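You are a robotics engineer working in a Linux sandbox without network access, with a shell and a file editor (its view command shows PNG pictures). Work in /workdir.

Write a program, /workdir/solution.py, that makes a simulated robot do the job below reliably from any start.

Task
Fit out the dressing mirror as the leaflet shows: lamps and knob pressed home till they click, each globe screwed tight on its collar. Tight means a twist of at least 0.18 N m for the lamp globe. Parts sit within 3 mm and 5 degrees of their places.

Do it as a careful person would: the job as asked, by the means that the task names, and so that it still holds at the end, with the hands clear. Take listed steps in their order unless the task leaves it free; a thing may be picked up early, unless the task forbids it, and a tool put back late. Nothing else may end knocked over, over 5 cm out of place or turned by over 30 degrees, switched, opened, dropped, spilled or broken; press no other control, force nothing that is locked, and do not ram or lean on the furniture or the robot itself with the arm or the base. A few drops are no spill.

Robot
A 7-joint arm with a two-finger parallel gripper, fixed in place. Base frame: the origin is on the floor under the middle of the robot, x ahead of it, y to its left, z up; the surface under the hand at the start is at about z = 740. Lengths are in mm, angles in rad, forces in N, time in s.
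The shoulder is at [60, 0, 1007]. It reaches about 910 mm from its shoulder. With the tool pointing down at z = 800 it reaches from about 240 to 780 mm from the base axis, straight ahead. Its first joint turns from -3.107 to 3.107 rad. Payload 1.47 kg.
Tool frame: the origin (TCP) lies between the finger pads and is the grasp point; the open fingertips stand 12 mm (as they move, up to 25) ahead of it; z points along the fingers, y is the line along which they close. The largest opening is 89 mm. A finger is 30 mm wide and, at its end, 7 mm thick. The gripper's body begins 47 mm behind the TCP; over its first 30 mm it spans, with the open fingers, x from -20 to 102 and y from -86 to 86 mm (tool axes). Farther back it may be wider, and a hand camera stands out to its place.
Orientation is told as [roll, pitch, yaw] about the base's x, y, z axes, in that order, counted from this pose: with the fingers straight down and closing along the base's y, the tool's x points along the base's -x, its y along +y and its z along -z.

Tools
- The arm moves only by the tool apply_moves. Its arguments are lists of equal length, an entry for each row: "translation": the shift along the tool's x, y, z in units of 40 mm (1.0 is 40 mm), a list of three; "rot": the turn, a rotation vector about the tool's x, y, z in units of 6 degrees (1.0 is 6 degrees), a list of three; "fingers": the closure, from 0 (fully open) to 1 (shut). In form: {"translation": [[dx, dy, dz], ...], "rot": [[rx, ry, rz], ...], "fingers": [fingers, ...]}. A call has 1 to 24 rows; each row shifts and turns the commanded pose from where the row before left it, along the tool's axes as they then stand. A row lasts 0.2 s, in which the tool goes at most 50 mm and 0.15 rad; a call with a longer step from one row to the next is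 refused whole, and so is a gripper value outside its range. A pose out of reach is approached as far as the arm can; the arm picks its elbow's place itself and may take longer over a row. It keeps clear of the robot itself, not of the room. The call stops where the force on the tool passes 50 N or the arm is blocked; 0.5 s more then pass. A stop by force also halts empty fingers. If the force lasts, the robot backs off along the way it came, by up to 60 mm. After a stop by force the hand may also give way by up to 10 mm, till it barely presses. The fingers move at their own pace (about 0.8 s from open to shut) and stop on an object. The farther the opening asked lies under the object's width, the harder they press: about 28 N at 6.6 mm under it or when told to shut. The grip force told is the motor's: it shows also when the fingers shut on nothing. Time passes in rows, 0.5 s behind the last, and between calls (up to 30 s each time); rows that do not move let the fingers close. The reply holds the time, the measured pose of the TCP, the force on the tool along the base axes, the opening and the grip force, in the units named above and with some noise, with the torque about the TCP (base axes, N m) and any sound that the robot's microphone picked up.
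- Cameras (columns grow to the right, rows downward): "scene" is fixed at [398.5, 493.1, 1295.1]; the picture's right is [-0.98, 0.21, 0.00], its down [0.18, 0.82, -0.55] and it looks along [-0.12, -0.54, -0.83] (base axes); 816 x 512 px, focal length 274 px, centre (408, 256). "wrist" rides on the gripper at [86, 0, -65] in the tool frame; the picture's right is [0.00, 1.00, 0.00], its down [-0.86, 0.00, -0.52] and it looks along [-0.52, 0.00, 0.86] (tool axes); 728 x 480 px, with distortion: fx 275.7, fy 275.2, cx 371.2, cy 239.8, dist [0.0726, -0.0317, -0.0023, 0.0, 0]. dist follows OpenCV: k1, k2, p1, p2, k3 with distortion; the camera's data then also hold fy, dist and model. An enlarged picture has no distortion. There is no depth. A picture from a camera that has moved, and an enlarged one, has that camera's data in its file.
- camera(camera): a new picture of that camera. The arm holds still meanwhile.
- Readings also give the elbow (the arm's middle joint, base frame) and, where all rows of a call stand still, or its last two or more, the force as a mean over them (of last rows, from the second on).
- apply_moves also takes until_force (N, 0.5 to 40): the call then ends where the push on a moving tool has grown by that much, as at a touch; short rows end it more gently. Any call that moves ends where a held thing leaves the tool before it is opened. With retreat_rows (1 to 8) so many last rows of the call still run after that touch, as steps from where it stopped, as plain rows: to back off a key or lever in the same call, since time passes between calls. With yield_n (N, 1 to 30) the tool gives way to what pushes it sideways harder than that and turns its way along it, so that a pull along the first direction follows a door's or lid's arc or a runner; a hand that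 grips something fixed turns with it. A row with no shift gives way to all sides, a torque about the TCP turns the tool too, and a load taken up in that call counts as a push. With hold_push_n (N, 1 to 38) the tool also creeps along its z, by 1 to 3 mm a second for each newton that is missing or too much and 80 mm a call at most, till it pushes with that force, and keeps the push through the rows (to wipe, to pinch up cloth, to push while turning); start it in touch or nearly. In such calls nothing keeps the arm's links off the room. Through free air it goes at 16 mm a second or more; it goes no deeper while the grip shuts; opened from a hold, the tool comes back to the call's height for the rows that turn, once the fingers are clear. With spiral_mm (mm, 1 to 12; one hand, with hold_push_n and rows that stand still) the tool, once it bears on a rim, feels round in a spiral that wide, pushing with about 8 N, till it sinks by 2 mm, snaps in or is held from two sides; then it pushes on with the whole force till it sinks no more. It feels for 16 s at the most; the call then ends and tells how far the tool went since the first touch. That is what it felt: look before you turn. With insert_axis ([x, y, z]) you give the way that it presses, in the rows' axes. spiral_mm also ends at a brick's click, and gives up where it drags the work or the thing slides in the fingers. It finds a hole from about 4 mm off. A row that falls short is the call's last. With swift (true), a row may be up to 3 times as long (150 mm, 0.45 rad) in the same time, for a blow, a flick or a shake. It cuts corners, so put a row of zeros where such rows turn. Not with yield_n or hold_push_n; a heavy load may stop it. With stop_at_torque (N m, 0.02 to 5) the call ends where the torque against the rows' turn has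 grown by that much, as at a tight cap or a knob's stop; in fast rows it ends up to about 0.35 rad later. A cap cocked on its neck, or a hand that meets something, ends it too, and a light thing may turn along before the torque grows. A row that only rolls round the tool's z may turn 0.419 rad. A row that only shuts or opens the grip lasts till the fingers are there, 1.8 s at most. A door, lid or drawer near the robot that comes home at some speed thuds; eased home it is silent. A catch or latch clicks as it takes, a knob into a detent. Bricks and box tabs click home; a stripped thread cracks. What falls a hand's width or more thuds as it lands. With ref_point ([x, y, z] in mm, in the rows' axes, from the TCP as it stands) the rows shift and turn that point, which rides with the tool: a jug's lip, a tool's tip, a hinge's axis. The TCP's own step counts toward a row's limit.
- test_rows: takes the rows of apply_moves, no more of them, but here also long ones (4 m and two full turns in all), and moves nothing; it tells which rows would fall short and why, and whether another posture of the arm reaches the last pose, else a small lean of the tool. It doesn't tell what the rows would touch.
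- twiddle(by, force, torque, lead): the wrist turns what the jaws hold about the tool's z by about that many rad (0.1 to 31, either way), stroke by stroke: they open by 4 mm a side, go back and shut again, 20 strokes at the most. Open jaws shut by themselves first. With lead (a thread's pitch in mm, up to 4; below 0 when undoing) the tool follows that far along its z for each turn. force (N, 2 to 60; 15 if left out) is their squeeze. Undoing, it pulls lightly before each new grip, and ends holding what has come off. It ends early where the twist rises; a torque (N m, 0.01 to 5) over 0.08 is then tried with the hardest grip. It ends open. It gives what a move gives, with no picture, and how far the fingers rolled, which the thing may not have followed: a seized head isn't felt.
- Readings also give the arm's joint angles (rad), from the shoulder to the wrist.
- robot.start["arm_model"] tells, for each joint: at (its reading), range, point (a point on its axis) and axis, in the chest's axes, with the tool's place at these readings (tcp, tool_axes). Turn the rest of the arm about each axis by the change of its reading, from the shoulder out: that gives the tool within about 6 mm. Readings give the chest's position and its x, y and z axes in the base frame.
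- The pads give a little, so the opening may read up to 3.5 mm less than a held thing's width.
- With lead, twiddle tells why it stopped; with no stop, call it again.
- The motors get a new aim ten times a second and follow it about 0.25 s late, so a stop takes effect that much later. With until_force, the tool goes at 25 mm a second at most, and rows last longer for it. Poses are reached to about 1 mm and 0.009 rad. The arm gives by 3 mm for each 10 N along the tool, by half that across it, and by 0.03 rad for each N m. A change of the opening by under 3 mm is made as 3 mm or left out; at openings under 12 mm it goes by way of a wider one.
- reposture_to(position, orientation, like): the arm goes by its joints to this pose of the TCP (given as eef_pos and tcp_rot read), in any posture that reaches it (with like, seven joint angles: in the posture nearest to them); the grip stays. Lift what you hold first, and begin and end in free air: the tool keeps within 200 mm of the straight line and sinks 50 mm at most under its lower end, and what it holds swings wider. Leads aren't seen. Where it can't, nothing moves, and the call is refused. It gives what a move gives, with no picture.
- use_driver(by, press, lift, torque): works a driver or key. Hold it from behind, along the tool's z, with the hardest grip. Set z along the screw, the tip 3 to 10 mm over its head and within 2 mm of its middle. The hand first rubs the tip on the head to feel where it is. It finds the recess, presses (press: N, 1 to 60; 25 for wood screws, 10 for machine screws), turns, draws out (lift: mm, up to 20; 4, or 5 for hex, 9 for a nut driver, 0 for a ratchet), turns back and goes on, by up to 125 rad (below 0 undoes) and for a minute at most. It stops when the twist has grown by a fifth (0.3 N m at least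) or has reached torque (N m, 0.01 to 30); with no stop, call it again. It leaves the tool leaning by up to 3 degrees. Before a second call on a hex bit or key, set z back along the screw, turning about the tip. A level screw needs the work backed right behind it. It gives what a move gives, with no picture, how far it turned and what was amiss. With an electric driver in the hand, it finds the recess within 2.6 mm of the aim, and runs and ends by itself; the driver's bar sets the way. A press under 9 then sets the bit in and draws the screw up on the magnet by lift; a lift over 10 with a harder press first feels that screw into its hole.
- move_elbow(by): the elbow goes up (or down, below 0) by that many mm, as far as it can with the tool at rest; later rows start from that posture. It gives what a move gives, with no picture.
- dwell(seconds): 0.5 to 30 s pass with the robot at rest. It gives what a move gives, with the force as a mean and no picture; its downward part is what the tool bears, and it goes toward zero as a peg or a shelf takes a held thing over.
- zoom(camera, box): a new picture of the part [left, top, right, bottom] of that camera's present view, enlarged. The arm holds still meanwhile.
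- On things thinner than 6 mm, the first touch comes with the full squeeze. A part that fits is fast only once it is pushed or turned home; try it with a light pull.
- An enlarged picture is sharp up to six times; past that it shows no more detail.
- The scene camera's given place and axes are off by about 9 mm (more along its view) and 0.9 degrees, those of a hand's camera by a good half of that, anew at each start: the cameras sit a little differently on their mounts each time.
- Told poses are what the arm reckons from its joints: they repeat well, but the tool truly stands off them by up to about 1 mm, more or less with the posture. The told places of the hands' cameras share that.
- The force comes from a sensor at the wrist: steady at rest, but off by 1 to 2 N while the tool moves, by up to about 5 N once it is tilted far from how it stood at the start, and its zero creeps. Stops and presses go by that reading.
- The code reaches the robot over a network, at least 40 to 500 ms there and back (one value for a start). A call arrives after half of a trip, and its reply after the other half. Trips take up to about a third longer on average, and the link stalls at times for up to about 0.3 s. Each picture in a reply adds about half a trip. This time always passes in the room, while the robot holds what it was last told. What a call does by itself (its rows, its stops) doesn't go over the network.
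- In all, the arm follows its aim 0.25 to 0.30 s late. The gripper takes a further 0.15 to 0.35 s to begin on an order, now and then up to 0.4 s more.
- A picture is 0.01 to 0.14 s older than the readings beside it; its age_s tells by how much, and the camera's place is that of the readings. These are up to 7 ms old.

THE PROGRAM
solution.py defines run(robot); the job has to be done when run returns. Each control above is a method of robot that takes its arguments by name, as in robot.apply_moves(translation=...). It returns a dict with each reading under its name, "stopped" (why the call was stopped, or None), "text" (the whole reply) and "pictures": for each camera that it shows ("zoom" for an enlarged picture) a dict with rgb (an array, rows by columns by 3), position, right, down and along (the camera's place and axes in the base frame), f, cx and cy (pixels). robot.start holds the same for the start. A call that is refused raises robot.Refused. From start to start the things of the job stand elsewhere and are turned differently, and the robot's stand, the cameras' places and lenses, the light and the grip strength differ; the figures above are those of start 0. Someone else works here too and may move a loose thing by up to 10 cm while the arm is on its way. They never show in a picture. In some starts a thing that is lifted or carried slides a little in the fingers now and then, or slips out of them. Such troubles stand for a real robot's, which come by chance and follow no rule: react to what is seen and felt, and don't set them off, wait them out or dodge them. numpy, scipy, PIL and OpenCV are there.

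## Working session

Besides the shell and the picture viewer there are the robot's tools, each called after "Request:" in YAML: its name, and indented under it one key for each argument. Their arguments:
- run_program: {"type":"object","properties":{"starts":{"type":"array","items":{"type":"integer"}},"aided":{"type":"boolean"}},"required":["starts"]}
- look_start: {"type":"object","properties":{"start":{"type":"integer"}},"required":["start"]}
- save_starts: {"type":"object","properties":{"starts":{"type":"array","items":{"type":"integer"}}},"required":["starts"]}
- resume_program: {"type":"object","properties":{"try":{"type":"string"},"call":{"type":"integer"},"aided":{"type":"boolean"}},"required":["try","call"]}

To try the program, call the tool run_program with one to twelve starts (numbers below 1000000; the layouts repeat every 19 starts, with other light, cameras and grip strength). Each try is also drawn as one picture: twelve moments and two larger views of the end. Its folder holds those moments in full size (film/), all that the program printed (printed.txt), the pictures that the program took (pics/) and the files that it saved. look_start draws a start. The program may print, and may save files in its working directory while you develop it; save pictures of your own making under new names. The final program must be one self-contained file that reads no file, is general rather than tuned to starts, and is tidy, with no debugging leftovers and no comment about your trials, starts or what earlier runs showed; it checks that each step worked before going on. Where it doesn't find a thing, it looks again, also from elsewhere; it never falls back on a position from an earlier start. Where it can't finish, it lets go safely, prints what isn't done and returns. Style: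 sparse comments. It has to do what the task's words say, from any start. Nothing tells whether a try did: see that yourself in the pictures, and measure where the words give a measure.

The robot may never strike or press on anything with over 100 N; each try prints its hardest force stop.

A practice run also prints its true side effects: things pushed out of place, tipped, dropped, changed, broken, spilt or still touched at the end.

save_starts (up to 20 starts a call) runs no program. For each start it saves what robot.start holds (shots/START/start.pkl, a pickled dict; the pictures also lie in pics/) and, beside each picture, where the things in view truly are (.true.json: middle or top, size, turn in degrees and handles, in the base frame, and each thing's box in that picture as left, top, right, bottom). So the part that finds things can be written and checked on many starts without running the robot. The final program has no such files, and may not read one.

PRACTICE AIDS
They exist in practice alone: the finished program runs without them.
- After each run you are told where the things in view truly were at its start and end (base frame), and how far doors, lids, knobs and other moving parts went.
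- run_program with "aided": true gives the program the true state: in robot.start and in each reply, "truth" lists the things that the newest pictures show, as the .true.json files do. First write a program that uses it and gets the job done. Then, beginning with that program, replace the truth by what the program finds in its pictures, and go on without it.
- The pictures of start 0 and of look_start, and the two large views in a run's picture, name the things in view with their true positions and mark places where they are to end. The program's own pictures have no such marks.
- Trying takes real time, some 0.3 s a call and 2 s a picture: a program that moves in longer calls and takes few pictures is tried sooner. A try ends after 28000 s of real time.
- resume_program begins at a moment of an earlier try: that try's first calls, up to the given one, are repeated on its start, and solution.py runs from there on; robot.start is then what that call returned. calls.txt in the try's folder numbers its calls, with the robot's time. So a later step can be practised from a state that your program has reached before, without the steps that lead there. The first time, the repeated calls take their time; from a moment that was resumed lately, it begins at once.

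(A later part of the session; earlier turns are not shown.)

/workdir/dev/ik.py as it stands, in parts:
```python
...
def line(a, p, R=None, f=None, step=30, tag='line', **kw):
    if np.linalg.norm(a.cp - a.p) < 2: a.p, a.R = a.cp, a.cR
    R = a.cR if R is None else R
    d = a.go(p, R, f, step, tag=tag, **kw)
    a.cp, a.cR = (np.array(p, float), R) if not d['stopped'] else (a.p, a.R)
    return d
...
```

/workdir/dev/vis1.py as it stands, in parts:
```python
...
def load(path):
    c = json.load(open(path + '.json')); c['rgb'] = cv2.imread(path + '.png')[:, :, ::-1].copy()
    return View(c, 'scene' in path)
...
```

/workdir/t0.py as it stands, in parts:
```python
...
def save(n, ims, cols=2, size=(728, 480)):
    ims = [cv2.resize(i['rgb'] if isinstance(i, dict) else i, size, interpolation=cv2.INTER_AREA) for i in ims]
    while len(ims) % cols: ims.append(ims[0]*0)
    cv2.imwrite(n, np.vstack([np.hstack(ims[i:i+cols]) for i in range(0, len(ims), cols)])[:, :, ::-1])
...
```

View /workdir/my/o.png

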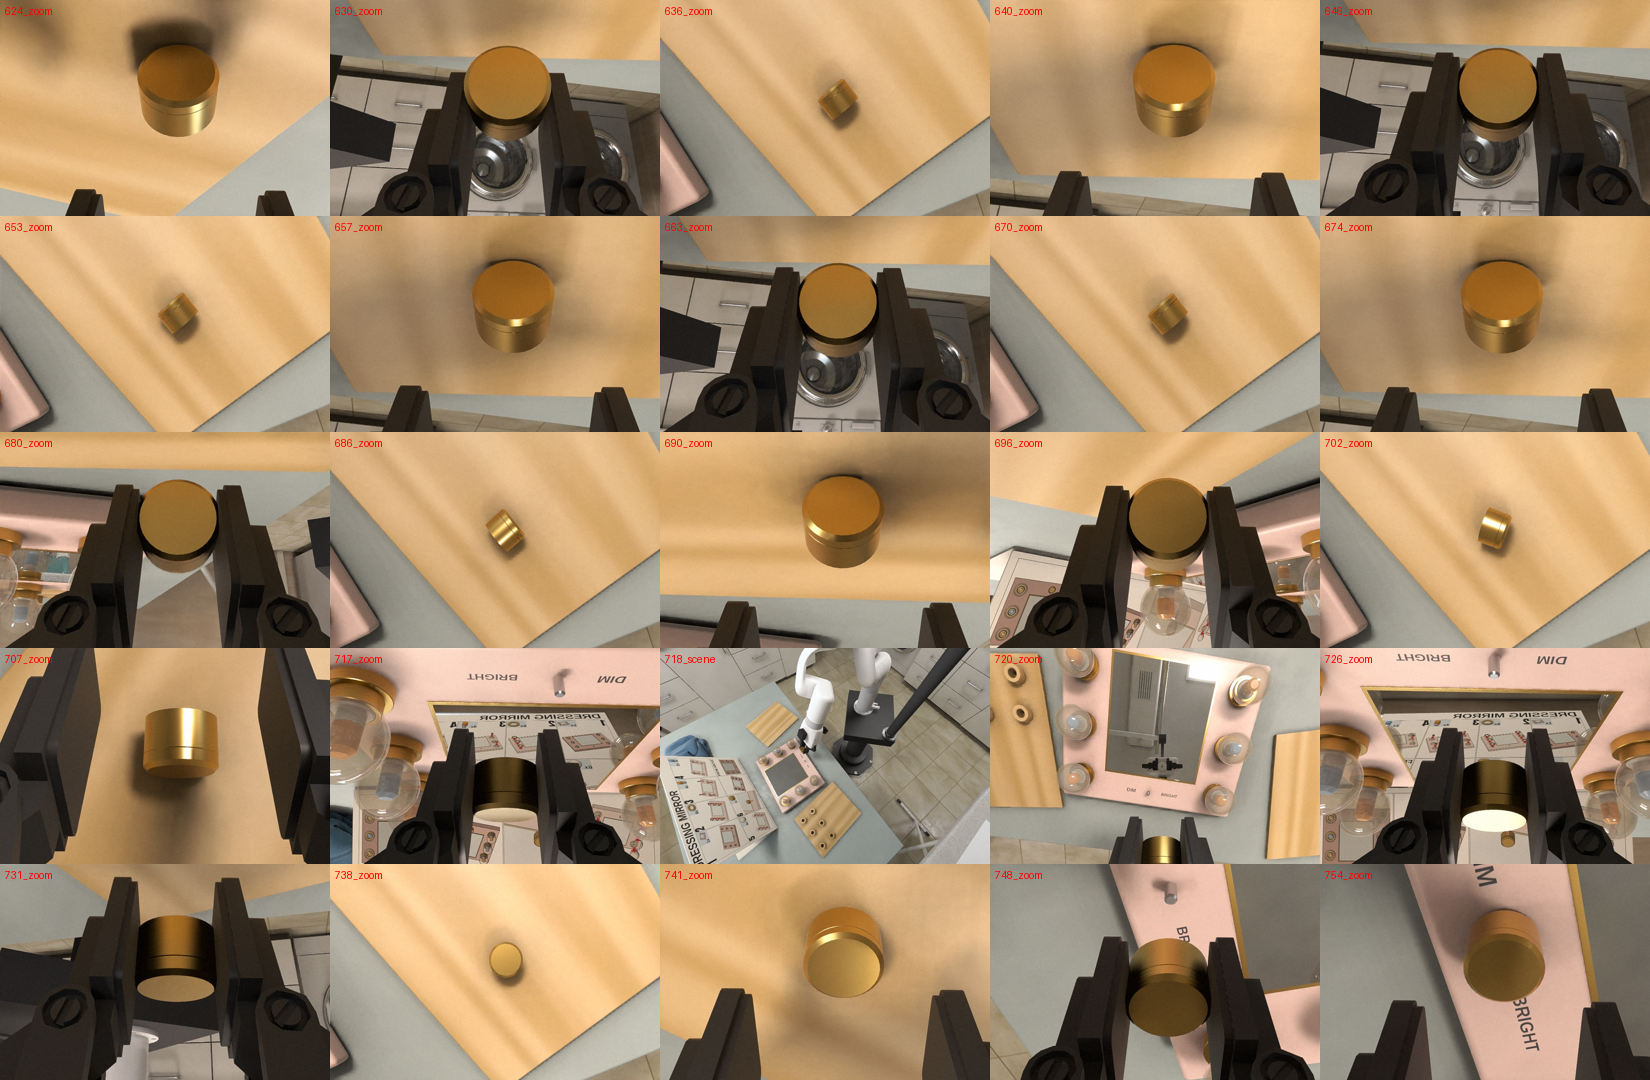

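View /workdir/my/o2.png

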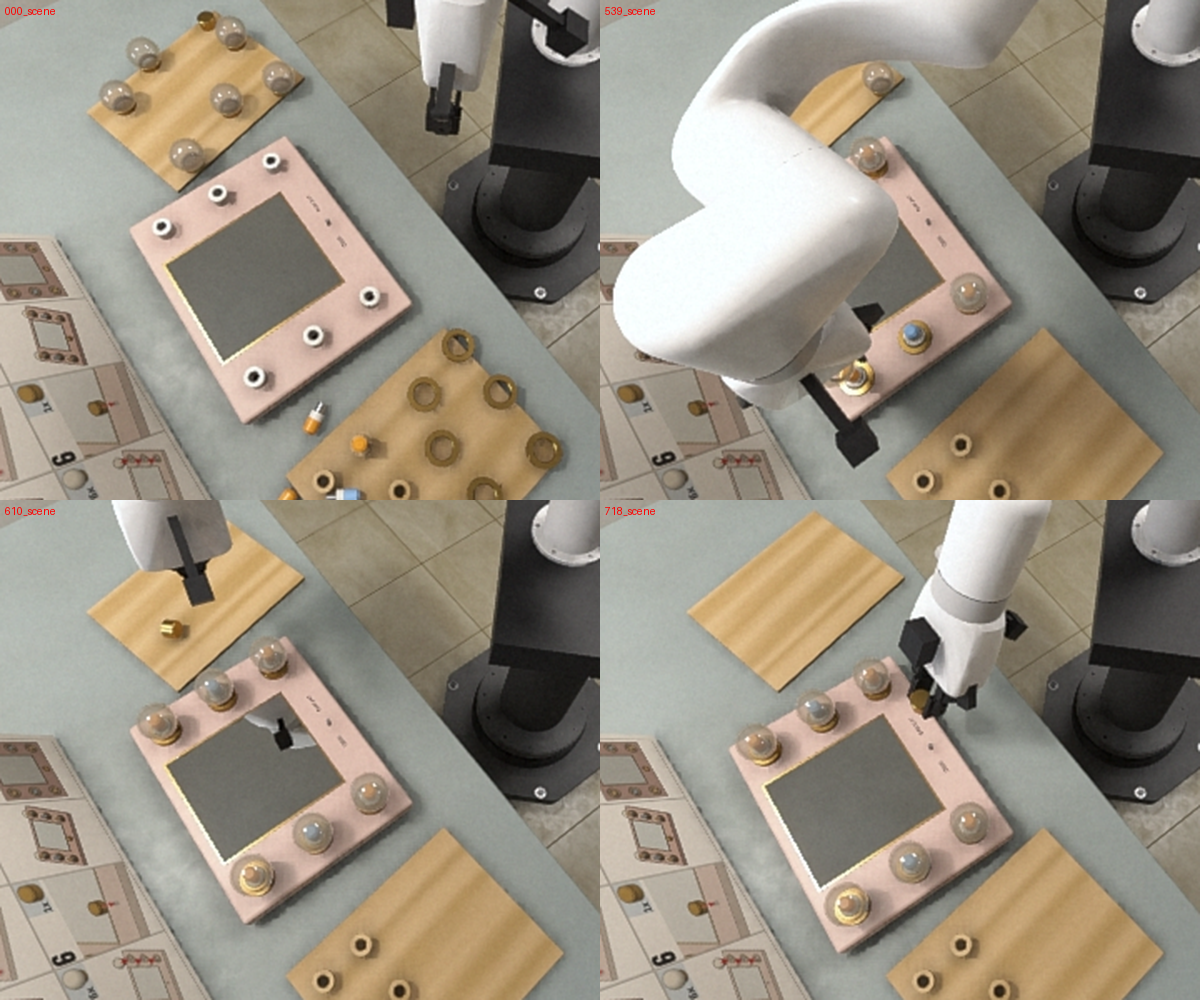

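```bash
cd /workdir && cat src/h_*.py | head -260; ls src
```

```text
# ---------------------------------------------------------------- planning

PITCHES = np.array([0, -12, 12, -25, 25, 38, -35, 50, 60]) * DEG
SEATING_PITCH = {"collar": (-26, 40), "warm": (-26, 67), "daylight": (-26, 67), "globe": (-15, 27), "knob": (-26, 40)}
LAYING_PITCH = (-36, 63)
HOVER = 45.0
REGRASP = 12.0
DRAG = 26.0


def box(low, high, pace):
    """Points on the faces of a box."""
    points = grid(*(np.linspace(a, b, 1 + math.ceil((b - a) / pace)) for a, b in zip(low, high)))
    return points[((points == low) | (points == high)).any(1)]


FINGER = box((-15, 0, 0), (15, 7, 15), 5)
FINGER = np.vstack([FINGER[(FINGER[:, 2] < 15) | (np.abs(FINGER[:, 0]) == 15)], grid([-15, 0, 15], [0, 7], np.arange(20, 66, 7))])
BODY = np.vstack([box((-38, -86, -100), (38, 86, -47), 18), box((38, -48, -95), (102, 48, -54), 18),
                  box((-70, -50, -175), (60, 50, -110), 25)] + [circle(r, z, 36)[0] for r, z in ((110, -205), (131, -247))])


def fingers(opening):
    x, y, back = FINGER.T
    y = opening / 2 + y * (1 + back / 14)
    return np.vstack([np.stack([x, way * y, tip(opening) - back], 1) for way in (-1, 1)])


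class Relief:
    """Heights of the surroundings, widened by a margin."""

    def __init__(self, sheet, heights, margin):
        self.sheet, self.heights = sheet, cv2.dilate(heights, disc(margin / sheet.cell))

    def depth(self, points):
        """How far the deepest of the points lies under the surface."""
        return (self.heights[self.sheet.index(points)] - points[..., 2]).max(-1)


def skyline(world, margin, skip=None):
    sheet = Sheet((-400, -900), (1100, 1000), 4)
    return Relief(sheet, world.relief(sheet, skip), margin)


def close_ups(world, p, margins, skip=None):
    sheet = Sheet(p - 110, p + 110, 0.75)
    heights = world.relief(sheet, skip)
    return [Relief(sheet, heights, margin) for margin in margins]


def strain(p, R, rises=(0, HOVER)):
    """How awkward it is for the arm to come down to a pose; infinite out of reach."""
    return 0.3 * max(min(postures(p + rise * UP, R)[1], default=np.inf) for rise in rises)


def lifted(p, R, excess):
    """The nearest place over p, within reach if that can be, where the hand is well clear of everything."""
    places = [p - inward * flat(bearing(p)) for inward in (0, 20, 40, 70, 100)]
    places = [q + max(excess(q, R) + 25, 0) * UP for q in places]
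    return next((q for q in places if len(postures(q, R)[0])), places[0])


def upright_pitch(axis):
    """The pitch of the hand that stands an axis, given in tool axes, upright."""
    return math.atan2(axis[0], -axis[2])


def aligned(axis, goal):
    across = np.cross(axis, goal)
    return turn(unit(across) * math.atan2(norm(across), axis @ goal))


def regrasps(kind, axis, slack=0):
    """How often a part that is held with this axis has to be laid down and taken anew."""
    pitch = upright_pitch(axis) / DEG
    low, high = SEATING_PITCH[kind]
    if abs(axis[1]) < 0.2 and low - slack <= pitch <= high + slack:
        return 0
    gap = abs(wrap((pitch - np.mean(LAYING_PITCH)) * DEG)) / DEG - np.ptp(LAYING_PITCH) / 2
    return 1 if kind in LAMPS or (gap <= 0 and abs(axis[1]) < 0.2) else 2 + max(gap - 78, 0) / 30


def bare_pin(held, width):
    """How much of a held lamp's lower end stands clear of the fingers, for many places of its middle."""
    edge = np.linspace(-15, 15, 21)
    x, back = np.r_[edge, 0 * edge - 15, 0 * edge + 15], np.r_[0 * edge, edge + 15, edge + 15]
    offsets = np.stack([x, 0 * x + width / 2, tip(width) - back], 1) - held.p[..., None, :]
    along = offsets @ held.axis
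    return np.where(norm(offsets) ** 2 - along ** 2 < 14 ** 2, along, 99).min(-1) + held.shape.below(UP)


def flanks(part, R):
    """Where each of the two fingers would touch a part, in tool axes from its middle."""
    points = part.shape.skin(0, part.axis) @ R
    slack = 1.0 if part.kind == "globe" else 0.2
    sides = [points[y > y.max() - slack] for y in (-points[:, 1], points[:, 1])]
    return np.array([side[np.linspace(0, len(side) - 1, 14).astype(int)] for side in sides])


@dataclass
class Grasp:
    cost: float
    p: np.ndarray
    R: np.ndarray
    width: float
    opening: float

    def above(self, rise):
        way = UP - self.R[2, 1] * self.R[:, 1]
        return self.p + rise * way / way[2]


def attitudes(part):
    """Hand axes in which the fingers can close on a part, each with its cost."""
    slant, facing = tilt(part.axis), heading(part.axis)
    square, all_round = [facing, facing + math.pi], list(np.arange(36) * 10 * DEG)
    if part.kind == "globe":
        sides = square + [side for side in all_round if abs(part.axis @ flat(side + math.pi / 2)) < 0.3]
        found = [(hand(side, pitch), 0) for side in sides for pitch in PITCHES]
    elif slant < 30 * DEG or slant > 150 * DEG:
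        base = aligned(UP, part.axis * np.sign(part.axis[2]))
        found = [(base @ hand(side, pitch), 0) for side in square + all_round for pitch in PITCHES]
    else:
        found = [(hand(side, pitch), 0) for side in square for pitch in [math.pi / 2 - slant - 25 * DEG, *PITCHES]]
        for skew in np.array([0, -15, 15, -28, 28, -40, 40]) * DEG if part.kind in LAMPS else []:
            base = aligned(flat(facing), part.axis)
            found += [(base @ hand(side + math.pi / 2 + skew, pitch), 2 + 8 * skew ** 2) for side in square for pitch in PITCHES]
    for R, cost in found:
        cost += REGRASP * regrasps(part.kind, part.axis @ R) + 2 * R[2, 0] ** 2 + 25 * R[2, 1] ** 2
        cost += 40 * (part.axis @ R[:, 1]) ** 2 * (part.kind == "globe")
        yield R, cost + 4 * sum(norm(rotvec(R.T @ failed)) < 0.3 for failed in part.failed)


def plan_grasp(world, part, like=None, skip=None):
    """The best way to take a part, or None."""
    around = skyline(world, 12, skip or part)
    rooms = list(zip((5.0, 3.5, 2.2, 1.5), close_ups(world, part.p, (5, 2.5, 1.1, 0), skip or part), (0, 1, 3, 7)))
    options = [(cost + (0 if like is None else 3 * min(norm(rotvec(like.T @ R)), 1)), R) for R, cost in attitudes(part)]
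    best = Grasp(np.inf, part.p, DOWN, 0, 0)
    for base, R in sorted(options, key=lambda option: option[0]):
        if base >= best.cost:
            break
        axis, contact = part.axis @ R, flanks(part, R)
        low, high = contact[..., 1].min(), contact[..., 1].max()
        width = high - low
        middle = part.p + R @ [0, (low + high) / 2, 6 - tip(width)]
        base += strain(middle, R)
        if base >= best.cost:
            continue
        way = unit(UP - R[2, 1] * R[:, 1])
        row = middle + np.arange(-26, 26.1, 1.5)[:, None] * np.cross(R[:, 1], way)
        floor = np.maximum(around.depth(row[:, None] + BODY @ R.T) + 6, -14)
        for gap, room, penalty in rooms:
            if base + penalty >= best.cost:
                break
            swept = np.vstack([fingers(width + 2 * gap), fingers(width)]) @ R.T
            rise = np.maximum(room.depth(row[:, None] + swept) + 1.5, floor)
            places = row[:, None] + (rise[:, None] + [0, 1, 2, 4, 6, 8, 10, 13])[..., None] * way / way[2]
            held = Part(part.kind, (part.p - places) @ R, axis)
            touch = held.p[..., None, None, :] + contact
            inside = np.minimum(15 - np.abs(touch[..., 0]), tip(width) - touch[..., 2])
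            share = np.clip(inside / 2, 0, 1).mean(-1).min(-1)
            cost = base + penalty + 5 * (1 - share) + 20 * np.maximum(0.5 - share, 0) + np.where(share < 0.25, np.inf, 0)
            cost += (held.p[..., 0] / (20 if part.kind in LAMPS else 6)) ** 2 + 0.02 * inside.mean((-1, -2))
            if part.kind in LAMPS and not regrasps(part.kind, axis):
                pin = bare_pin(held, width)
                cost += np.where(pin < (14 if tilt(part.axis) < 0.5 else 6.5), REGRASP + 1, 0.5 * np.maximum(9 - pin, 0))
            i = np.unravel_index(cost.argmin(), cost.shape)
            if cost[i] < best.cost and strain(places[i], R) < np.inf:
                best = Grasp(cost[i], places[i], R, width, width + 2 * gap)
    return best if best.cost < np.inf else None


def plan_drag(world, part):
    """How the shut fingertips bear on a hemmed-in part and drag it into the open: (place, axes, shift), or None."""
    around, (room, bare) = skyline(world, 12, part), close_ups(world, part.p, (1.5, 0), part)
    skin, drags = part.shape.skin(part.p, part.axis), []
    crest = skin[skin[:, 2] > skin[:, 2].max() - 0.3].mean(0)
    for way in map(flat, np.arange(12) * 30 * DEG):
        track = np.linspace(0, DRAG, 6)[:, None, None] * way
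        if bare.depth(skin[::17] + track[2:]).max() > 3 or not world.top[MAP.index(part.p + 90 * way)]:
            continue
        grasp = plan_grasp(world, Part(part.kind, part.p + 0.6 * DRAG * way, part.axis), skip=part)
        for side, pitch in grid(np.arange(12) * 30 * DEG, PITCHES):
            R = hand(side, pitch)
            tips = fingers(0) @ R.T
            sole = tips[tips[:, 2] < tips[:, 2].min() + 0.5]
            span = np.ptp(sole @ way)
            p = crest - sole.mean(0) - 0.3 * span * way
            if room.depth(p + tips + track).max() < -3 and around.depth(p + BODY @ R.T + track).max() < -8:
                cost = strain(p, R) + 3 * abs(pitch) - span / 5 + (grasp.cost if grasp else 60)
                drags.append((cost, p, R, DRAG * way))
    cost, *drag = min(drags, key=lambda drag: drag[0], default=[np.inf])
    return drag if cost < np.inf else None


def shortfall(around, room, p, R, width):
    """How far the hand has to stay above a pose, and be able to open there."""
    swept = np.vstack([fingers(width), fingers(width + 10)])
    return max(0, room.depth(p + swept @ R.T) + 1, around.depth(p + BODY @ R.T) + 6)


def plan_seating(world, held, width, goal, like=None):
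    """The hand's pose that brings a held part upright to `goal`, or as near above it as there is room; or None."""
    around, (room,) = skyline(world, 12), close_ups(world, goal, (1,))
    sides = np.arange(24) * 15 * DEG if like is None else [heading(like[:, 0])]
    poses = []
    for side in sides:
        R = hand(side, upright_pitch(held.axis))
        R = aligned(R @ held.axis, UP) @ R
        p = goal - R @ held.p
        rise = shortfall(around, room, p, R, width)
        crowding = max(0, around.depth(p + BODY @ R.T) + 25) / 10
        drawn_back = min(strain(p - 45 * flat(side), R, (70,)), 4)
        wound_up = max(wrap(bearing(p) - side) - 0.4, 0) * (held.kind == "globe")
        poses.append((strain(p, R, (0, 80)) + drawn_back + rise + crowding + wound_up, p + rise * UP, R))
    cost, p, R = min(poses, key=lambda pose: pose[0])
    return (p, R) if cost < np.inf else None


def unrest(kind, axis):
    """The cost of laying a part down with this axis."""
    slant = tilt(axis) / DEG
    if kind in LAMPS:
        return 4 * max(abs(slant - 90) - 2, 0)
    if kind == "globe":
        return min(2 * slant, REGRASP + max(slant - 78, 0) / 8 + 2 * max(78 - slant, 0))
    return min(2 * slant, REGRASP + 3 * abs(slant - 90), 2 * REGRASP + 3 * (180 - slant))


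def free_spots(world, near):
    """Level, roomy places within easy reach, best first."""
    heights = world.relief(MAP)
    rough = (cv2.dilate(heights, disc(2)) - cv2.erode(heights, disc(2)) > 1) | (heights > BOARD + 1) | ~world.top
    room = cv2.distanceTransform((~rough).astype(np.uint8), cv2.DIST_L2, 5) * MAP.cell
    rim = cv2.distanceTransform(world.top.astype(np.uint8), cv2.DIST_L2, 5) * MAP.cell
    places = MAP.points(0)
    merit = (np.minimum(room, 75) + 0.5 * np.minimum(rim, 130) - ((radius(places) - 520) / 22) ** 2
             - 0.03 * norm(places - at_height(near, 0)) - 1000 * (room < 28))
    spots = []
    while len(spots) < 3 and merit.max() > -500:
        cell = np.unravel_index(merit.argmax(), merit.shape)
        spots.append(at_height(places[cell], heights[cell]))
        merit[norm(places - places[cell]) < 70] = -1000
    return spots


def plan_laying(world, held, width, near, like=None):
    """The hand's pose that lays a held part on a free spot, well placed for the next grasp; or None."""
    axis = unit(held.axis * [1, 0, 1]) if abs(held.axis[1]) < 0.3 else held.axis
    hull_points = np.vstack([fingers(width), BODY]) - held.p

    def harm(pitch):
        R = hand(0, pitch)
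        drop = -(hull_points @ R[2]).min() - held.shape.below(R @ axis)
        return unrest(held.kind, R @ axis) + pitch ** 2 + 1.5 * max(drop, 0)

    pitch = min(np.arange(*LAYING_PITCH, 0.5) * DEG, key=harm)
    around, poses = skyline(world, 12), []
    for rank, spot in enumerate(free_spots(world, near if like is None else like[0])):
a_base.py
b_arm.py
c_view.py
d_frame.py
e_shape.py
f_detect.py
g_world.py
h_plan.py
i_job.py
```

```bash
cd /workdir && python3 - <<'E'
import json,numpy as np,math
np.set_printoptions(precision=2,suppress=True)
CA=np.array([[0,1,0],[-0.86,0,-0.52],[-0.52,0,0.86]])
for n in ['624','630','640','646','657','663','674','680','690','696','707','717','726','731']:
    j=json.load(open(f'runs/049_start110/pics/{n}_zoom.json'))
    A=np.array([j['right'],j['down'],j['along']])
    R=A.T@CA
    p=np.array(j['position'])-R@np.array([86,0,-65])
    print(n,'tcp',p,'cam',j['position'],'x',R[:,0],'z',R[:,2],'pitch',round(math.degrees(math.asin(R[2,0]))))
E
grep -n "BODY" -A6 src/b_*.py src/a_*.py src/g_*.py | head -60
```

```text
624 tcp [619.67 274.33 824.54] cam [513.8, 278.4, 847.2] x [-0.91  0.04 -0.42] z [ 0.42 -0.01 -0.91] pitch -25
630 tcp [565.64 181.11 826.02] cam [619.7, 273.8, 841.0] x [ 0.44  0.76 -0.49] z [-0.25 -0.42 -0.88] pitch -29
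640 tcp [568.43 187.46 822.48] cam [621.3, 279.3, 845.0] x [ 0.46  0.79 -0.43] z [-0.21 -0.37 -0.91] pitch -25
646 tcp [570.57 190.03 824.4 ] cam [624.2, 283.0, 839.2] x [ 0.44  0.76 -0.49] z [-0.25 -0.42 -0.88] pitch -29
657 tcp [570.9  187.57 822.32] cam [623.3, 279.5, 845.6] x [ 0.45  0.79 -0.42] z [-0.21 -0.36 -0.91] pitch -25
663 tcp [570.96 189.84 823.82] cam [625.0, 282.4, 839.6] x [ 0.45  0.76 -0.48] z [-0.24 -0.42 -0.88] pitch -29
674 tcp [569.84 187.77 822.31] cam [622.1, 279.9, 845.1] x [ 0.45  0.79 -0.42] z [-0.21 -0.37 -0.91] pitch -25
680 tcp [573.73 180.84 824.12] cam [666.5, 126.7, 838.3] x [ 0.76 -0.44 -0.5 ] z [-0.43  0.25 -0.87] pitch -30
690 tcp [573.28 182.05 822.83] cam [665.4, 129.6, 845.2] x [ 0.79 -0.45 -0.43] z [-0.37  0.21 -0.91] pitch -25
696 tcp [567.3  178.1  823.66] cam [567.5, 70.8, 838.6] x [ 0.   -0.88 -0.49] z [ 0.    0.49 -0.88] pitch -29
707 tcp [567.31 176.88 819.4 ] cam [567.3, 163.4, 926.9] x [0.   0.5  0.87] z [ 0.    0.87 -0.5 ] pitch 61
717 tcp [354.38 377.04 846.  ] cam [279.2, 302.0, 867.3] x [-0.64 -0.64 -0.44] z [ 0.31  0.31 -0.91] pitch -26
726 tcp [344.51 408.43 847.09] cam [269.6, 333.5, 869.7] x [-0.65 -0.64 -0.43] z [ 0.3   0.3  -0.91] pitch -25
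731 tcp [581.13 192.48 821.61] cam [671.8, 244.2, 850.6] x [ 0.81  0.47 -0.37] z [-0.32 -0.18 -0.93] pitch -22
```

```bash
cd /workdir && python3 - <<'E'
import json,numpy as np,math,cv2
from PIL import Image, ImageDraw
np.set_printoptions(precision=1,suppress=True)
def ortho(n,z=768):
    j=json.load(open(f'runs/049_start110/pics/{n}.json'))
    im=np.array(Image.open(f'runs/049_start110/pics/{n}.png').convert('RGB'))
    xs,ys=np.meshgrid(np.arange(380,640,0.6),np.arange(400,140,-0.6))
    P=np.stack([xs,ys,0*xs+z],-1)-j['position']
    d=P@np.array(j['along'])
    u=j['cx']+j['f']*(P@np.array(j['right']))/d; v=j['cy']+j['f']*(P@np.array(j['down']))/d
    u[d<0]=-9
    o=Image.fromarray(cv2.remap(im,u.astype('f4'),v.astype('f4'),cv2.INTER_LINEAR))
    D=ImageDraw.Draw(o); D.text((4,4),n,fill=(255,0,0))
    for x in range(400,640,40): D.line([((x-380)/0.6,0),((x-380)/0.6,433)],fill=(0,0,255))
    for y in range(160,400,40): D.line([(0,(400-y)/0.6),(433,(400-y)/0.6)],fill=(0,0,255))
    return o
names=['618_zoom','670_zoom','680_zoom','686_zoom','696_zoom','702_zoom','720_zoom','738_zoom']
o=Image.new('RGB',(434*4,434*2))
for i,n in enumerate(names): o.paste(ortho(n),(i%4*434,i//4*434))
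o.save('my/o.png')
E
sed -n 255,300p src/h_plan.py; sed -n '/def fly/,$p' src/b_arm.py
```

```text
        drop = -(hull_points @ R[2]).min() - held.shape.below(R @ axis)
        return unrest(held.kind, R @ axis) + pitch ** 2 + 1.5 * max(drop, 0)

    pitch = min(np.arange(*LAYING_PITCH, 0.5) * DEG, key=harm)
    around, poses = skyline(world, 12), []
    for rank, spot in enumerate(free_spots(world, near if like is None else like[0])):
        room, = close_ups(world, spot, (4,))
        for side in np.arange(12) * 30 * DEG if like is None else [heading(like[1][:, 0])]:
            R = hand(side, pitch)
            if tilt(R @ held.axis) < 20 * DEG and held.kind not in LAMPS:
                R = aligned(R @ held.axis, UP) @ R
            part = Part(held.kind, spot + (held.shape.below(R @ held.axis) + 0.3) * UP, R @ held.axis)
            p = part.p - R @ held.p
            rise = shortfall(around, room, p, R, width)
            detour = 0.7 * rank if like is None else norm(p - like[0]) / 10
            poses.append((strain(p, R) + rise + rise ** 2 / 4 + detour, p + rise * UP, R, part))
    poses = sorted((pose for pose in poses if pose[0] < np.inf), key=lambda pose: pose[0])[:16]

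    def total(pose):
        grasp = plan_grasp(world, pose[3])
        return pose[0] + (grasp.cost if grasp else 100)

    if poses and like is None and tilt(poses[0][3].axis) > 20 * DEG:
        poses.sort(key=total)
    return poses[0][1:3] if poses else None


    def fly(self, p, R, clear):
        """Goes by the joints to a pose in free air."""
        Q, cost = postures(p, R)
        for stride in (2.8, 1.2, 1.2, 0.8) if len(Q) else ():
            q = Q[np.argmin(cost + 0.03 * ((Q - self.q) ** 2).sum(1))]
            try:
                for via in self.route(self.q, q, clear, stride)[:-1]:
                    self.jump(*self.forward(via)[:2], via)
                return self.jump(p, R, q)
            except self.robot.Refused as refusal:
                note('REFUSED', stride, self.q, q, self.route(self.q, q, clear, stride))  #DEBUG
                if stride < 2:
                    cost = cost + 2 * (norm(Q - q) < 0.4)
                    self.move(at_height(SHOULDER, max(self.p[2], 960)) + 480 * flat(bearing(self.p)))
        raise Setback("the arm finds no way there")
```

View /workdir/my/o.png

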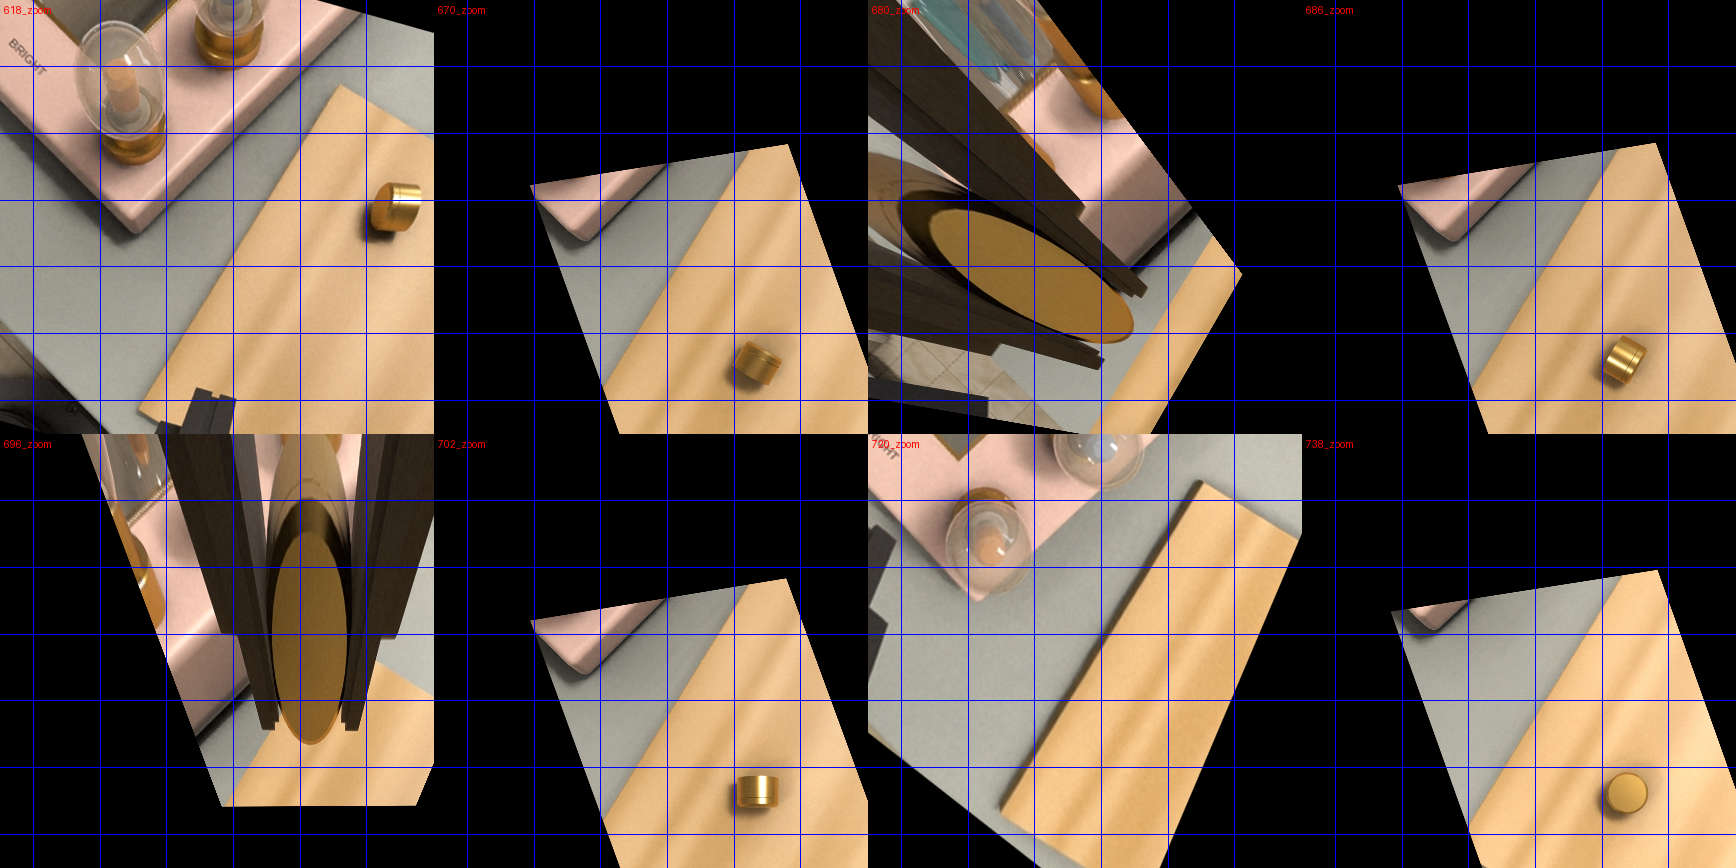

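```bash
cd /workdir && sed -n 1,200p src/b_arm.py; cat t0.py | head -60; cat build.py
```

```text
# ---------------------------------------------------------------- arm

DOWN = np.diag([-1.0, 1.0, -1.0])
SHOULDER = np.array([60.0, 0.0, 1007.0])
LIMITS = np.array([[-3.05, 3.05], [-2.02, 2.05], [-3.05, 3.05], [-0.05, 3.155],
                   [-3.05, 3.05], [-1.655, 3.1], [-3.05, 3.05]])
WIDEST = 88.9


def bearing(p):
    return heading(p - SHOULDER)


def radius(p):
    return norm((p - SHOULDER)[..., :2])


def hand(side, pitch=0.0):
    """Tool axes with the camera toward the heading `side`, raised by `pitch`."""
    return turn([0, 0, side + math.pi]) @ DOWN @ turn([0, pitch, 0])


def tip(opening):
    """How far the fingertips stand ahead of the TCP."""
    return math.sqrt(55 ** 2 - (opening / 2 - 9) ** 2) - 30.04


def postures(p, R):
    """Elbow-up joint solutions for a tool pose, sampled over the last joint, best first."""
    q7 = np.tile(np.arange(-2.9, 2.91, 0.04), 2)
    branch = np.repeat([1, -1], len(q7) // 2)
    c7, s7, z = np.cos(q7)[:, None], np.sin(q7)[:, None], R[:, 2]
    axis6 = -s7 * R[:, 0] - c7 * R[:, 1]
    wrist = p + 76 * (s7 * R[:, 1] - c7 * R[:, 0]) - 247 * z - SHOULDER
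    bend = (norm(wrist) ** 2 - 297.67 ** 2 - 351.16 ** 2) / (2 * 297.67 * 351.16)
    wrist = unit(wrist)
    q4 = 0.3998 + np.arccos(np.clip(bend, -1, 1))
    lift = np.arctan2(52.5 + 351.16 * np.sin(q4 - 0.2225), 293 + 351.16 * np.cos(q4 - 0.2225))
    along = (wrist * axis6).sum(1)
    across = axis6 - along[:, None] * wrist
    c = -along / np.tan(q4 - lift) / (norm(across) + 1e-9)
    s = branch * np.sqrt(np.maximum(1 - c * c, 0))
    sag = c[:, None] * unit(across) + s[:, None] * np.cross(wrist, unit(across))
    cl, sl, c4, s4 = (f(a)[:, None] for a in (lift, q4) for f in (np.cos, np.sin))
    x3, y3, z3 = sl * wrist + cl * sag, np.cross(wrist, sag), cl * wrist - sl * sag
    x4, forearm = c4 * x3 - s4 * z3, s4 * x3 + c4 * z3
    q5 = np.arctan2(-(axis6 * x4).sum(1), (axis6 * y3).sum(1))
    q6 = np.arctan2(np.cross(axis6, forearm) @ z, forearm @ z)
    Q = np.vstack([np.stack([np.arctan2(k * z3[:, 1], k * z3[:, 0]), k * np.arccos(np.clip(z3[:, 2], -1, 1)),
                             np.arctan2(k * y3[:, 2], -k * x3[:, 2]), q4, q5, q6, q7], 1) for k in (1, -1)])
    swivel = np.tile(np.arccos(np.clip(-sag[:, 2] / norm(wrist[:, :2]), -1, 1)), 2)
    room = np.minimum(Q - LIMITS[:, 0], LIMITS[:, 1] - Q).min(1)
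    cost = (2 * swivel ** 2 + 0.3 * Q[:, 2] ** 2 + 0.15 * Q[:, 4] ** 2 + 30 * np.maximum(0.6 - Q[:, 5], 0) ** 2
            + 20 * np.maximum(0.4 - room, 0) ** 2 + 14 * np.maximum(np.abs(Q[:, 3] - 1.7) - 0.75, 0) ** 2
            + 20 * np.maximum(-0.15 - Q[:, 1], 0) ** 2)
    ok = np.tile((np.abs(bend) < 1) & (np.abs(c) < 1), 2)
    ok &= (room > 0.12) & (swivel < 0.9) & (np.abs(Q[:, 2]) < 1.9) & (np.abs(Q[:, 3] - 1.75) < 1.15) & (Q[:, 5] > 0.15)
    order = np.argsort(cost[ok])
    return Q[ok][order], cost[ok][order]


class Arm:
    def __init__(self, robot):
        self.robot = robot
        start, model = robot.start, robot.start["arm_model"]
        axes, origin = np.array(start["chest axes"]).T, np.array(start["chest position"])
        self.rest = np.array(model["at"])
        self.pivots = np.array(model["point"]) @ axes.T + origin
        self.hinges = unit(np.array(model["axis"]) @ axes.T)
        self.tool = axes @ model["tcp"] + origin, turn(rotvec(axes @ np.array(model["tool_axes"]).T))
        self.mount = np.zeros(7)
        self.closure = 0.0
        self.sounds = ""
        self.read(start)
        self.aim = self.p, self.R

    def read(self, reply):
        self.p = np.array(reply["eef_pos"], float) - self.mount[6] * UP
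        self.R = Rotation.from_euler("xyz", reply["tcp_rot"]).as_matrix() @ DOWN
        self.q = np.array(reply["joint angles"])
        self.force = np.array(reply["wrist_force"], float)
        self.width, self.stopped = reply["width"], reply.get("stopped")
        self.last = reply  #DEBUG
        debug_reply(reply)  #DEBUG
        self.sounds += str(reply.get("heard") or "")
        return reply

    def forward(self, q):
        """Tool place, tool axes and the Jacobian (turns weighted as 100 mm per rad)."""
        R, t, pivots, hinges = np.eye(3), np.zeros(3), np.empty((7, 3)), np.empty((7, 3))
        for i in range(7):
            pivots[i], hinges[i] = R @ self.pivots[i] + t, R @ self.hinges[i]
            R = R @ turn(self.hinges[i] * (q[i] - self.rest[i]))
            t = pivots[i] - R @ self.pivots[i]
        p = R @ self.tool[0] + t
        return p, R @ self.tool[1], np.vstack([np.cross(hinges, p - pivots).T, 100 * hinges.T])

    def move(self, p, R=None, opening=None, step=40.0, wobble=0.0, **options):
        """Moves the commanded pose along a line, or a helix round it; tells whether it was stopped on the way."""
        p0, R0 = self.aim
        R = R0 if R is None else R
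        if opening is not None:
            self.closure = float(np.clip(1 - opening / WIDEST, 0, 1))
        spin = rotvec(R0.T @ R)
        n = max(1, math.ceil(norm(p - p0) / step), math.ceil(norm(spin) / 0.13))
        path = np.linspace(p0, p, n + 1)
        path[1:-1] += wobble * np.array([flat(0.8 * i) for i in range(n + 1)])[1:-1]
        shifts = [(shift @ R0 @ turn(spin * i / n) / 40).tolist() for i, shift in enumerate(np.diff(path, axis=0))]
        for i in range(0, n, 24):
            rows = shifts[i:i + 24]
            reply = self.read(self.robot.apply_moves(translation=rows, rot=[(spin / n / (6 * DEG)).tolist()] * len(rows),
                                                     fingers=[self.closure] * len(rows), **options))
            if reply["stopped"]:
                self.aim = self.p, self.R
                return True
        self.aim = (p, R) if options or norm(self.p - p) < 5 else (self.p, self.R)
        return False

    def grip(self, opening):
        self.move(self.aim[0], opening=opening)

    def route(self, start, end, clear, stride, depth=0):
        """Postures to pass through so that the tool keeps near the straight line and `clear` holds."""
        shares = np.linspace(0, 1, 13)[:, None]
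        poses = [self.forward(q)[:2] for q in start + shares * (end - start)]
        path = np.array([p for p, _ in poses])
        line = path[0] + shares * (path[-1] - path[0])
        free = all(clear(p, R) for p, R in poses[1:-1])
        straight = path[:, 2].min() > line[:, 2].min() - 25 and norm(path - line).max() < 130
        if depth > 2 or (free and straight and np.abs(end - start).max() < stride):
            return [end]
        q = (start + end) / 2
        q[1] -= 0.0 if free else 0.1
        return self.route(start, q, clear, stride, depth + 1) + self.route(q, end, clear, stride, depth + 1)

    def jump(self, p, R, q):
        angles = Rotation.from_matrix(R @ DOWN).as_euler("xyz")
        told = p + self.mount[6] * UP
        reply = self.read(self.robot.reposture_to(position=told.tolist(), orientation=angles.tolist(), like=q.tolist()))
        if reply["stopped"]:
            self.aim = self.p, self.R
            raise Setback("the arm was stopped on its way")
        self.aim = p, R

    def fly(self, p, R, clear):
        """Goes by the joints to a pose in free air."""
        Q, cost = postures(p, R)
        for stride in (2.8, 1.2, 1.2, 0.8) if len(Q) else ():
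            q = Q[np.argmin(cost + 0.03 * ((Q - self.q) ** 2).sum(1))]
            try:
                for via in self.route(self.q, q, clear, stride)[:-1]:
                    self.jump(*self.forward(via)[:2], via)
                return self.jump(p, R, q)
            except self.robot.Refused as refusal:
                note('REFUSED', stride, self.q, q, self.route(self.q, q, clear, stride))  #DEBUG
                if stride < 2:
                    cost = cost + 2 * (norm(Q - q) < 0.4)
                    self.move(at_height(SHOULDER, max(self.p[2], 960)) + 480 * flat(bearing(self.p)))
        raise Setback("the arm finds no way there")


import pickle,json,glob,time,sys,os
np_mods='a_base b_arm c_view d_frame e_shape f_detect g_world h_plan i_job'.split()
exec(''.join(open(f'src/{n}.py').read() for n in np_mods if os.path.exists(f'src/{n}.py')))
np.set_printoptions(precision=2, suppress=True, linewidth=170)
def save(n, ims, cols=2, size=(728, 480)):
    ims = [cv2.resize(i['rgb'] if isinstance(i, dict) else i, size, interpolation=cv2.INTER_AREA) for i in ims]
    while len(ims) % cols: ims.append(ims[0]*0)
    cv2.imwrite(n, np.vstack([np.hstack(ims[i:i+cols]) for i in range(0, len(ims), cols)])[:, :, ::-1])
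RUNS={0:'018',2:'018',5:'019',9:'019',12:'019',13:'019',16:'019',4:'019'}
def data(s): return pickle.load(open(f'runs/{RUNS[s]}_start{s}/views.pkl','rb'))
def start(s): return pickle.load(open(f'shots/{s}/start.pkl','rb'))
def overlay(v, items, k=1, im=None):
    im = cv2.resize(v.rgb, None, fx=k, fy=k, interpolation=cv2.INTER_CUBIC) if im is None else im
    for sh,p,ax,*lab in items:
        for x,y in (v.pixels(sh.outline(p,ax,v.eye,0.7)[0])+.5)*k-.5:
            if 0<=x<im.shape[1]-1 and 0<=y<im.shape[0]-1: im[int(round(y)),int(round(x))]=(0,255,0)
        if lab:
            u=v.pixels(p)*k; cv2.putText(im,lab[0],(int(u[0])-20,int(u[1])),0,0.45,(255,0,0),1)
    return im
def crop(v, sh, p, ax, size=200, lab=''):
    k=size/(2.6*sh.size*v.scale(p)); im=overlay(v,[(sh,p,ax)],k); u=(v.pixels(p)+.5)*k
    im=cv2.getRectSubPix(im,(size,size),(float(u[0]),float(u[1]))); cv2.putText(im,lab,(2,12),0,0.45,(255,0,0),1); return im
def truth(L):
    T={}
    for v in L:
        for t in v['truth']: T[(t['name'],tuple(t['centre']))]=t
    return list(T.values())
def calib(s, verbose=False, use=None):
    L=data(s); mount=np.zeros(7); V=[View(v,mount) for v in L]
    fr,q=spot_frame(V[0]); use=use or (range(5) if s in (5,12) else range(len(V)))
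    for reach in (20,6):
        S=sight_sockets([V[i] for i in use],fr,[(SOCKET,RIM)]*6,reach); fr,m=adjust(fr,S,mount)
    if verbose: print(s,round(q,2),fr.centre,round(fr.yaw/DEG-90,1),[(t['centre'],t['yaw']) for t in L[0]['truth'] if 'frame' in t['name']],mount,len(m),np.percentile(m,[50,90,100]))
    return L,V,fr,mount

def world(s):
    L,V,fr,mount=calib(s); W=World(); W.frame=fr; W.chart(V[:4]+V[8:]); return L,V,W
import zlib
exec(open('dev/debug.py').read().replace('np.set_printoptions','#'))
def note(*a): print(*[fmt(x) for x in a])
SAVE_VIEWS=False
def debug_fit(*a): pass
class Rb:
    Refused=Exception
    def __init__(s,n): s.start=start(n%19)
def state(run,name):
    S=pickle.loads(zlib.decompress(open(f'runs/{run}/s/{name}.z','rb').read())); job=Job(Rb(int(run.split('start')[1]))); load_state(job.world,S); job.arm.mount[:]=S['mount']; return job
def view(run,n,mount=None):
    d=pickle.load(open(f'runs/{run}/v/{n:03d}.pkl','rb')); v=View(d,d['mount'] if mount is None else mount); v.d=d
    for finger in np.split(fingers(d['width']), 2): v.blind |= hull(v.blind.shape, v.pixels(d['tp'] + finger @ d['tR'].T))
    return v
def relief_picture(W,name='my/o.png'):
    h=W.relief(MAP); im=cv2.applyColorMap(np.clip((h-735)*2,0,255).astype(np.uint8),cv2.COLORMAP_TURBO); im[~W.top]//=2
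    im=np.ascontiguousarray(im.transpose(1,0,2)[::-1,::-1]); cv2.imwrite(name,im); return im
import sys, base64, glob, re
opt = dict(a.split('=', 1) for a in sys.argv[1:])
s = ''.join(open(f).read() for f in sorted(glob.glob('/workdir/src/*.py')))
if opt.get('final'):
    s = ''.join(l[4:].replace('  #DEDENT', '') if '#DEDENT' in l else l for l in s.splitlines(True) if '#DEBUG' not in l)
else:
    s += open('/workdir/dev/debug.py').read()
    s += 'SAVE_VIEWS = %s\nONLY = %s\nSTATE = %r\n' % (opt.get('views', 'True'), opt.get('only', 'None'), opt.get('state') and base64.b64encode(open(opt['state'], 'rb').read()).decode())
if not opt.get('final'): s += 'DROPS = %s\n' % opt.get('drops', '{}')
compile(s, 'solution.py', 'exec'); open('/workdir/solution.py', 'w').write(s)
```

```bash
cd /workdir && sed -n '/^class Part/,$p' src/g_world.py | head -150; grep -n "class Slab" -A28 src/*.py | cut -d- -f3- | head -50; ls runs/046_start62/s | head -30
```

```text
src/d_frame.py:9:class Slab:
    """A level rectangle, given by the middle of its top; the frame's own x points away from the knob."""
    centre: np.ndarray
    yaw: float
    half: tuple = (120, 150)

    def point(self, xy, z):
        return at_height(self.centre + turn(self.yaw * UP)[:, :2] @ xy, z)

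    def covers(self, points, margin=0.0):
        own = (points - self.centre) @ turn(self.yaw * UP)[:, :2]
        return (np.abs(own) < np.add(self.half, margin)).all(-1)


def spot_frame(view, yaws=np.arange(0, 360, 3) * DEG):
    """Rough pose of the pink border round the glass, and how clearly it shows."""
    sheet = Sheet((-100, -900), (1100, 900), 5)
    image, seen = sheet.unfold(view, DECK)
    pink = image @ [1, -1.8, 0.8]
    if seen.sum() < 3000:
        return None, 0
    pink = np.where(seen, np.clip((pink - np.median(pink[seen]) - 0.1) * 15, -1, 1), 0).astype(np.float32)
    offsets = Sheet((-220, -220), (221, 221), 5).points(0)
    best = None, 0
    for yaw in yaws:
        x, y, _ = np.moveaxis(offsets @ turn(yaw * UP), -1, 0)
        border = (np.abs(x) < 120) & (np.abs(y) < 150) & ~((np.abs(x - 20) < 87) & (np.abs(y) < 77))
        rest = (np.abs(x) < 140) & (np.abs(y) < 170) & ~border
        match = cv2.filter2D(pink, -1, (border / border.sum() - rest / rest.sum()) / 2, borderType=cv2.BORDER_CONSTANT)
collar0.z
collar1.z
collar2.z
collar3.z
collar4.z
collar5.z
warm0.z
warm1.z
warm2.z
warm3.z
```

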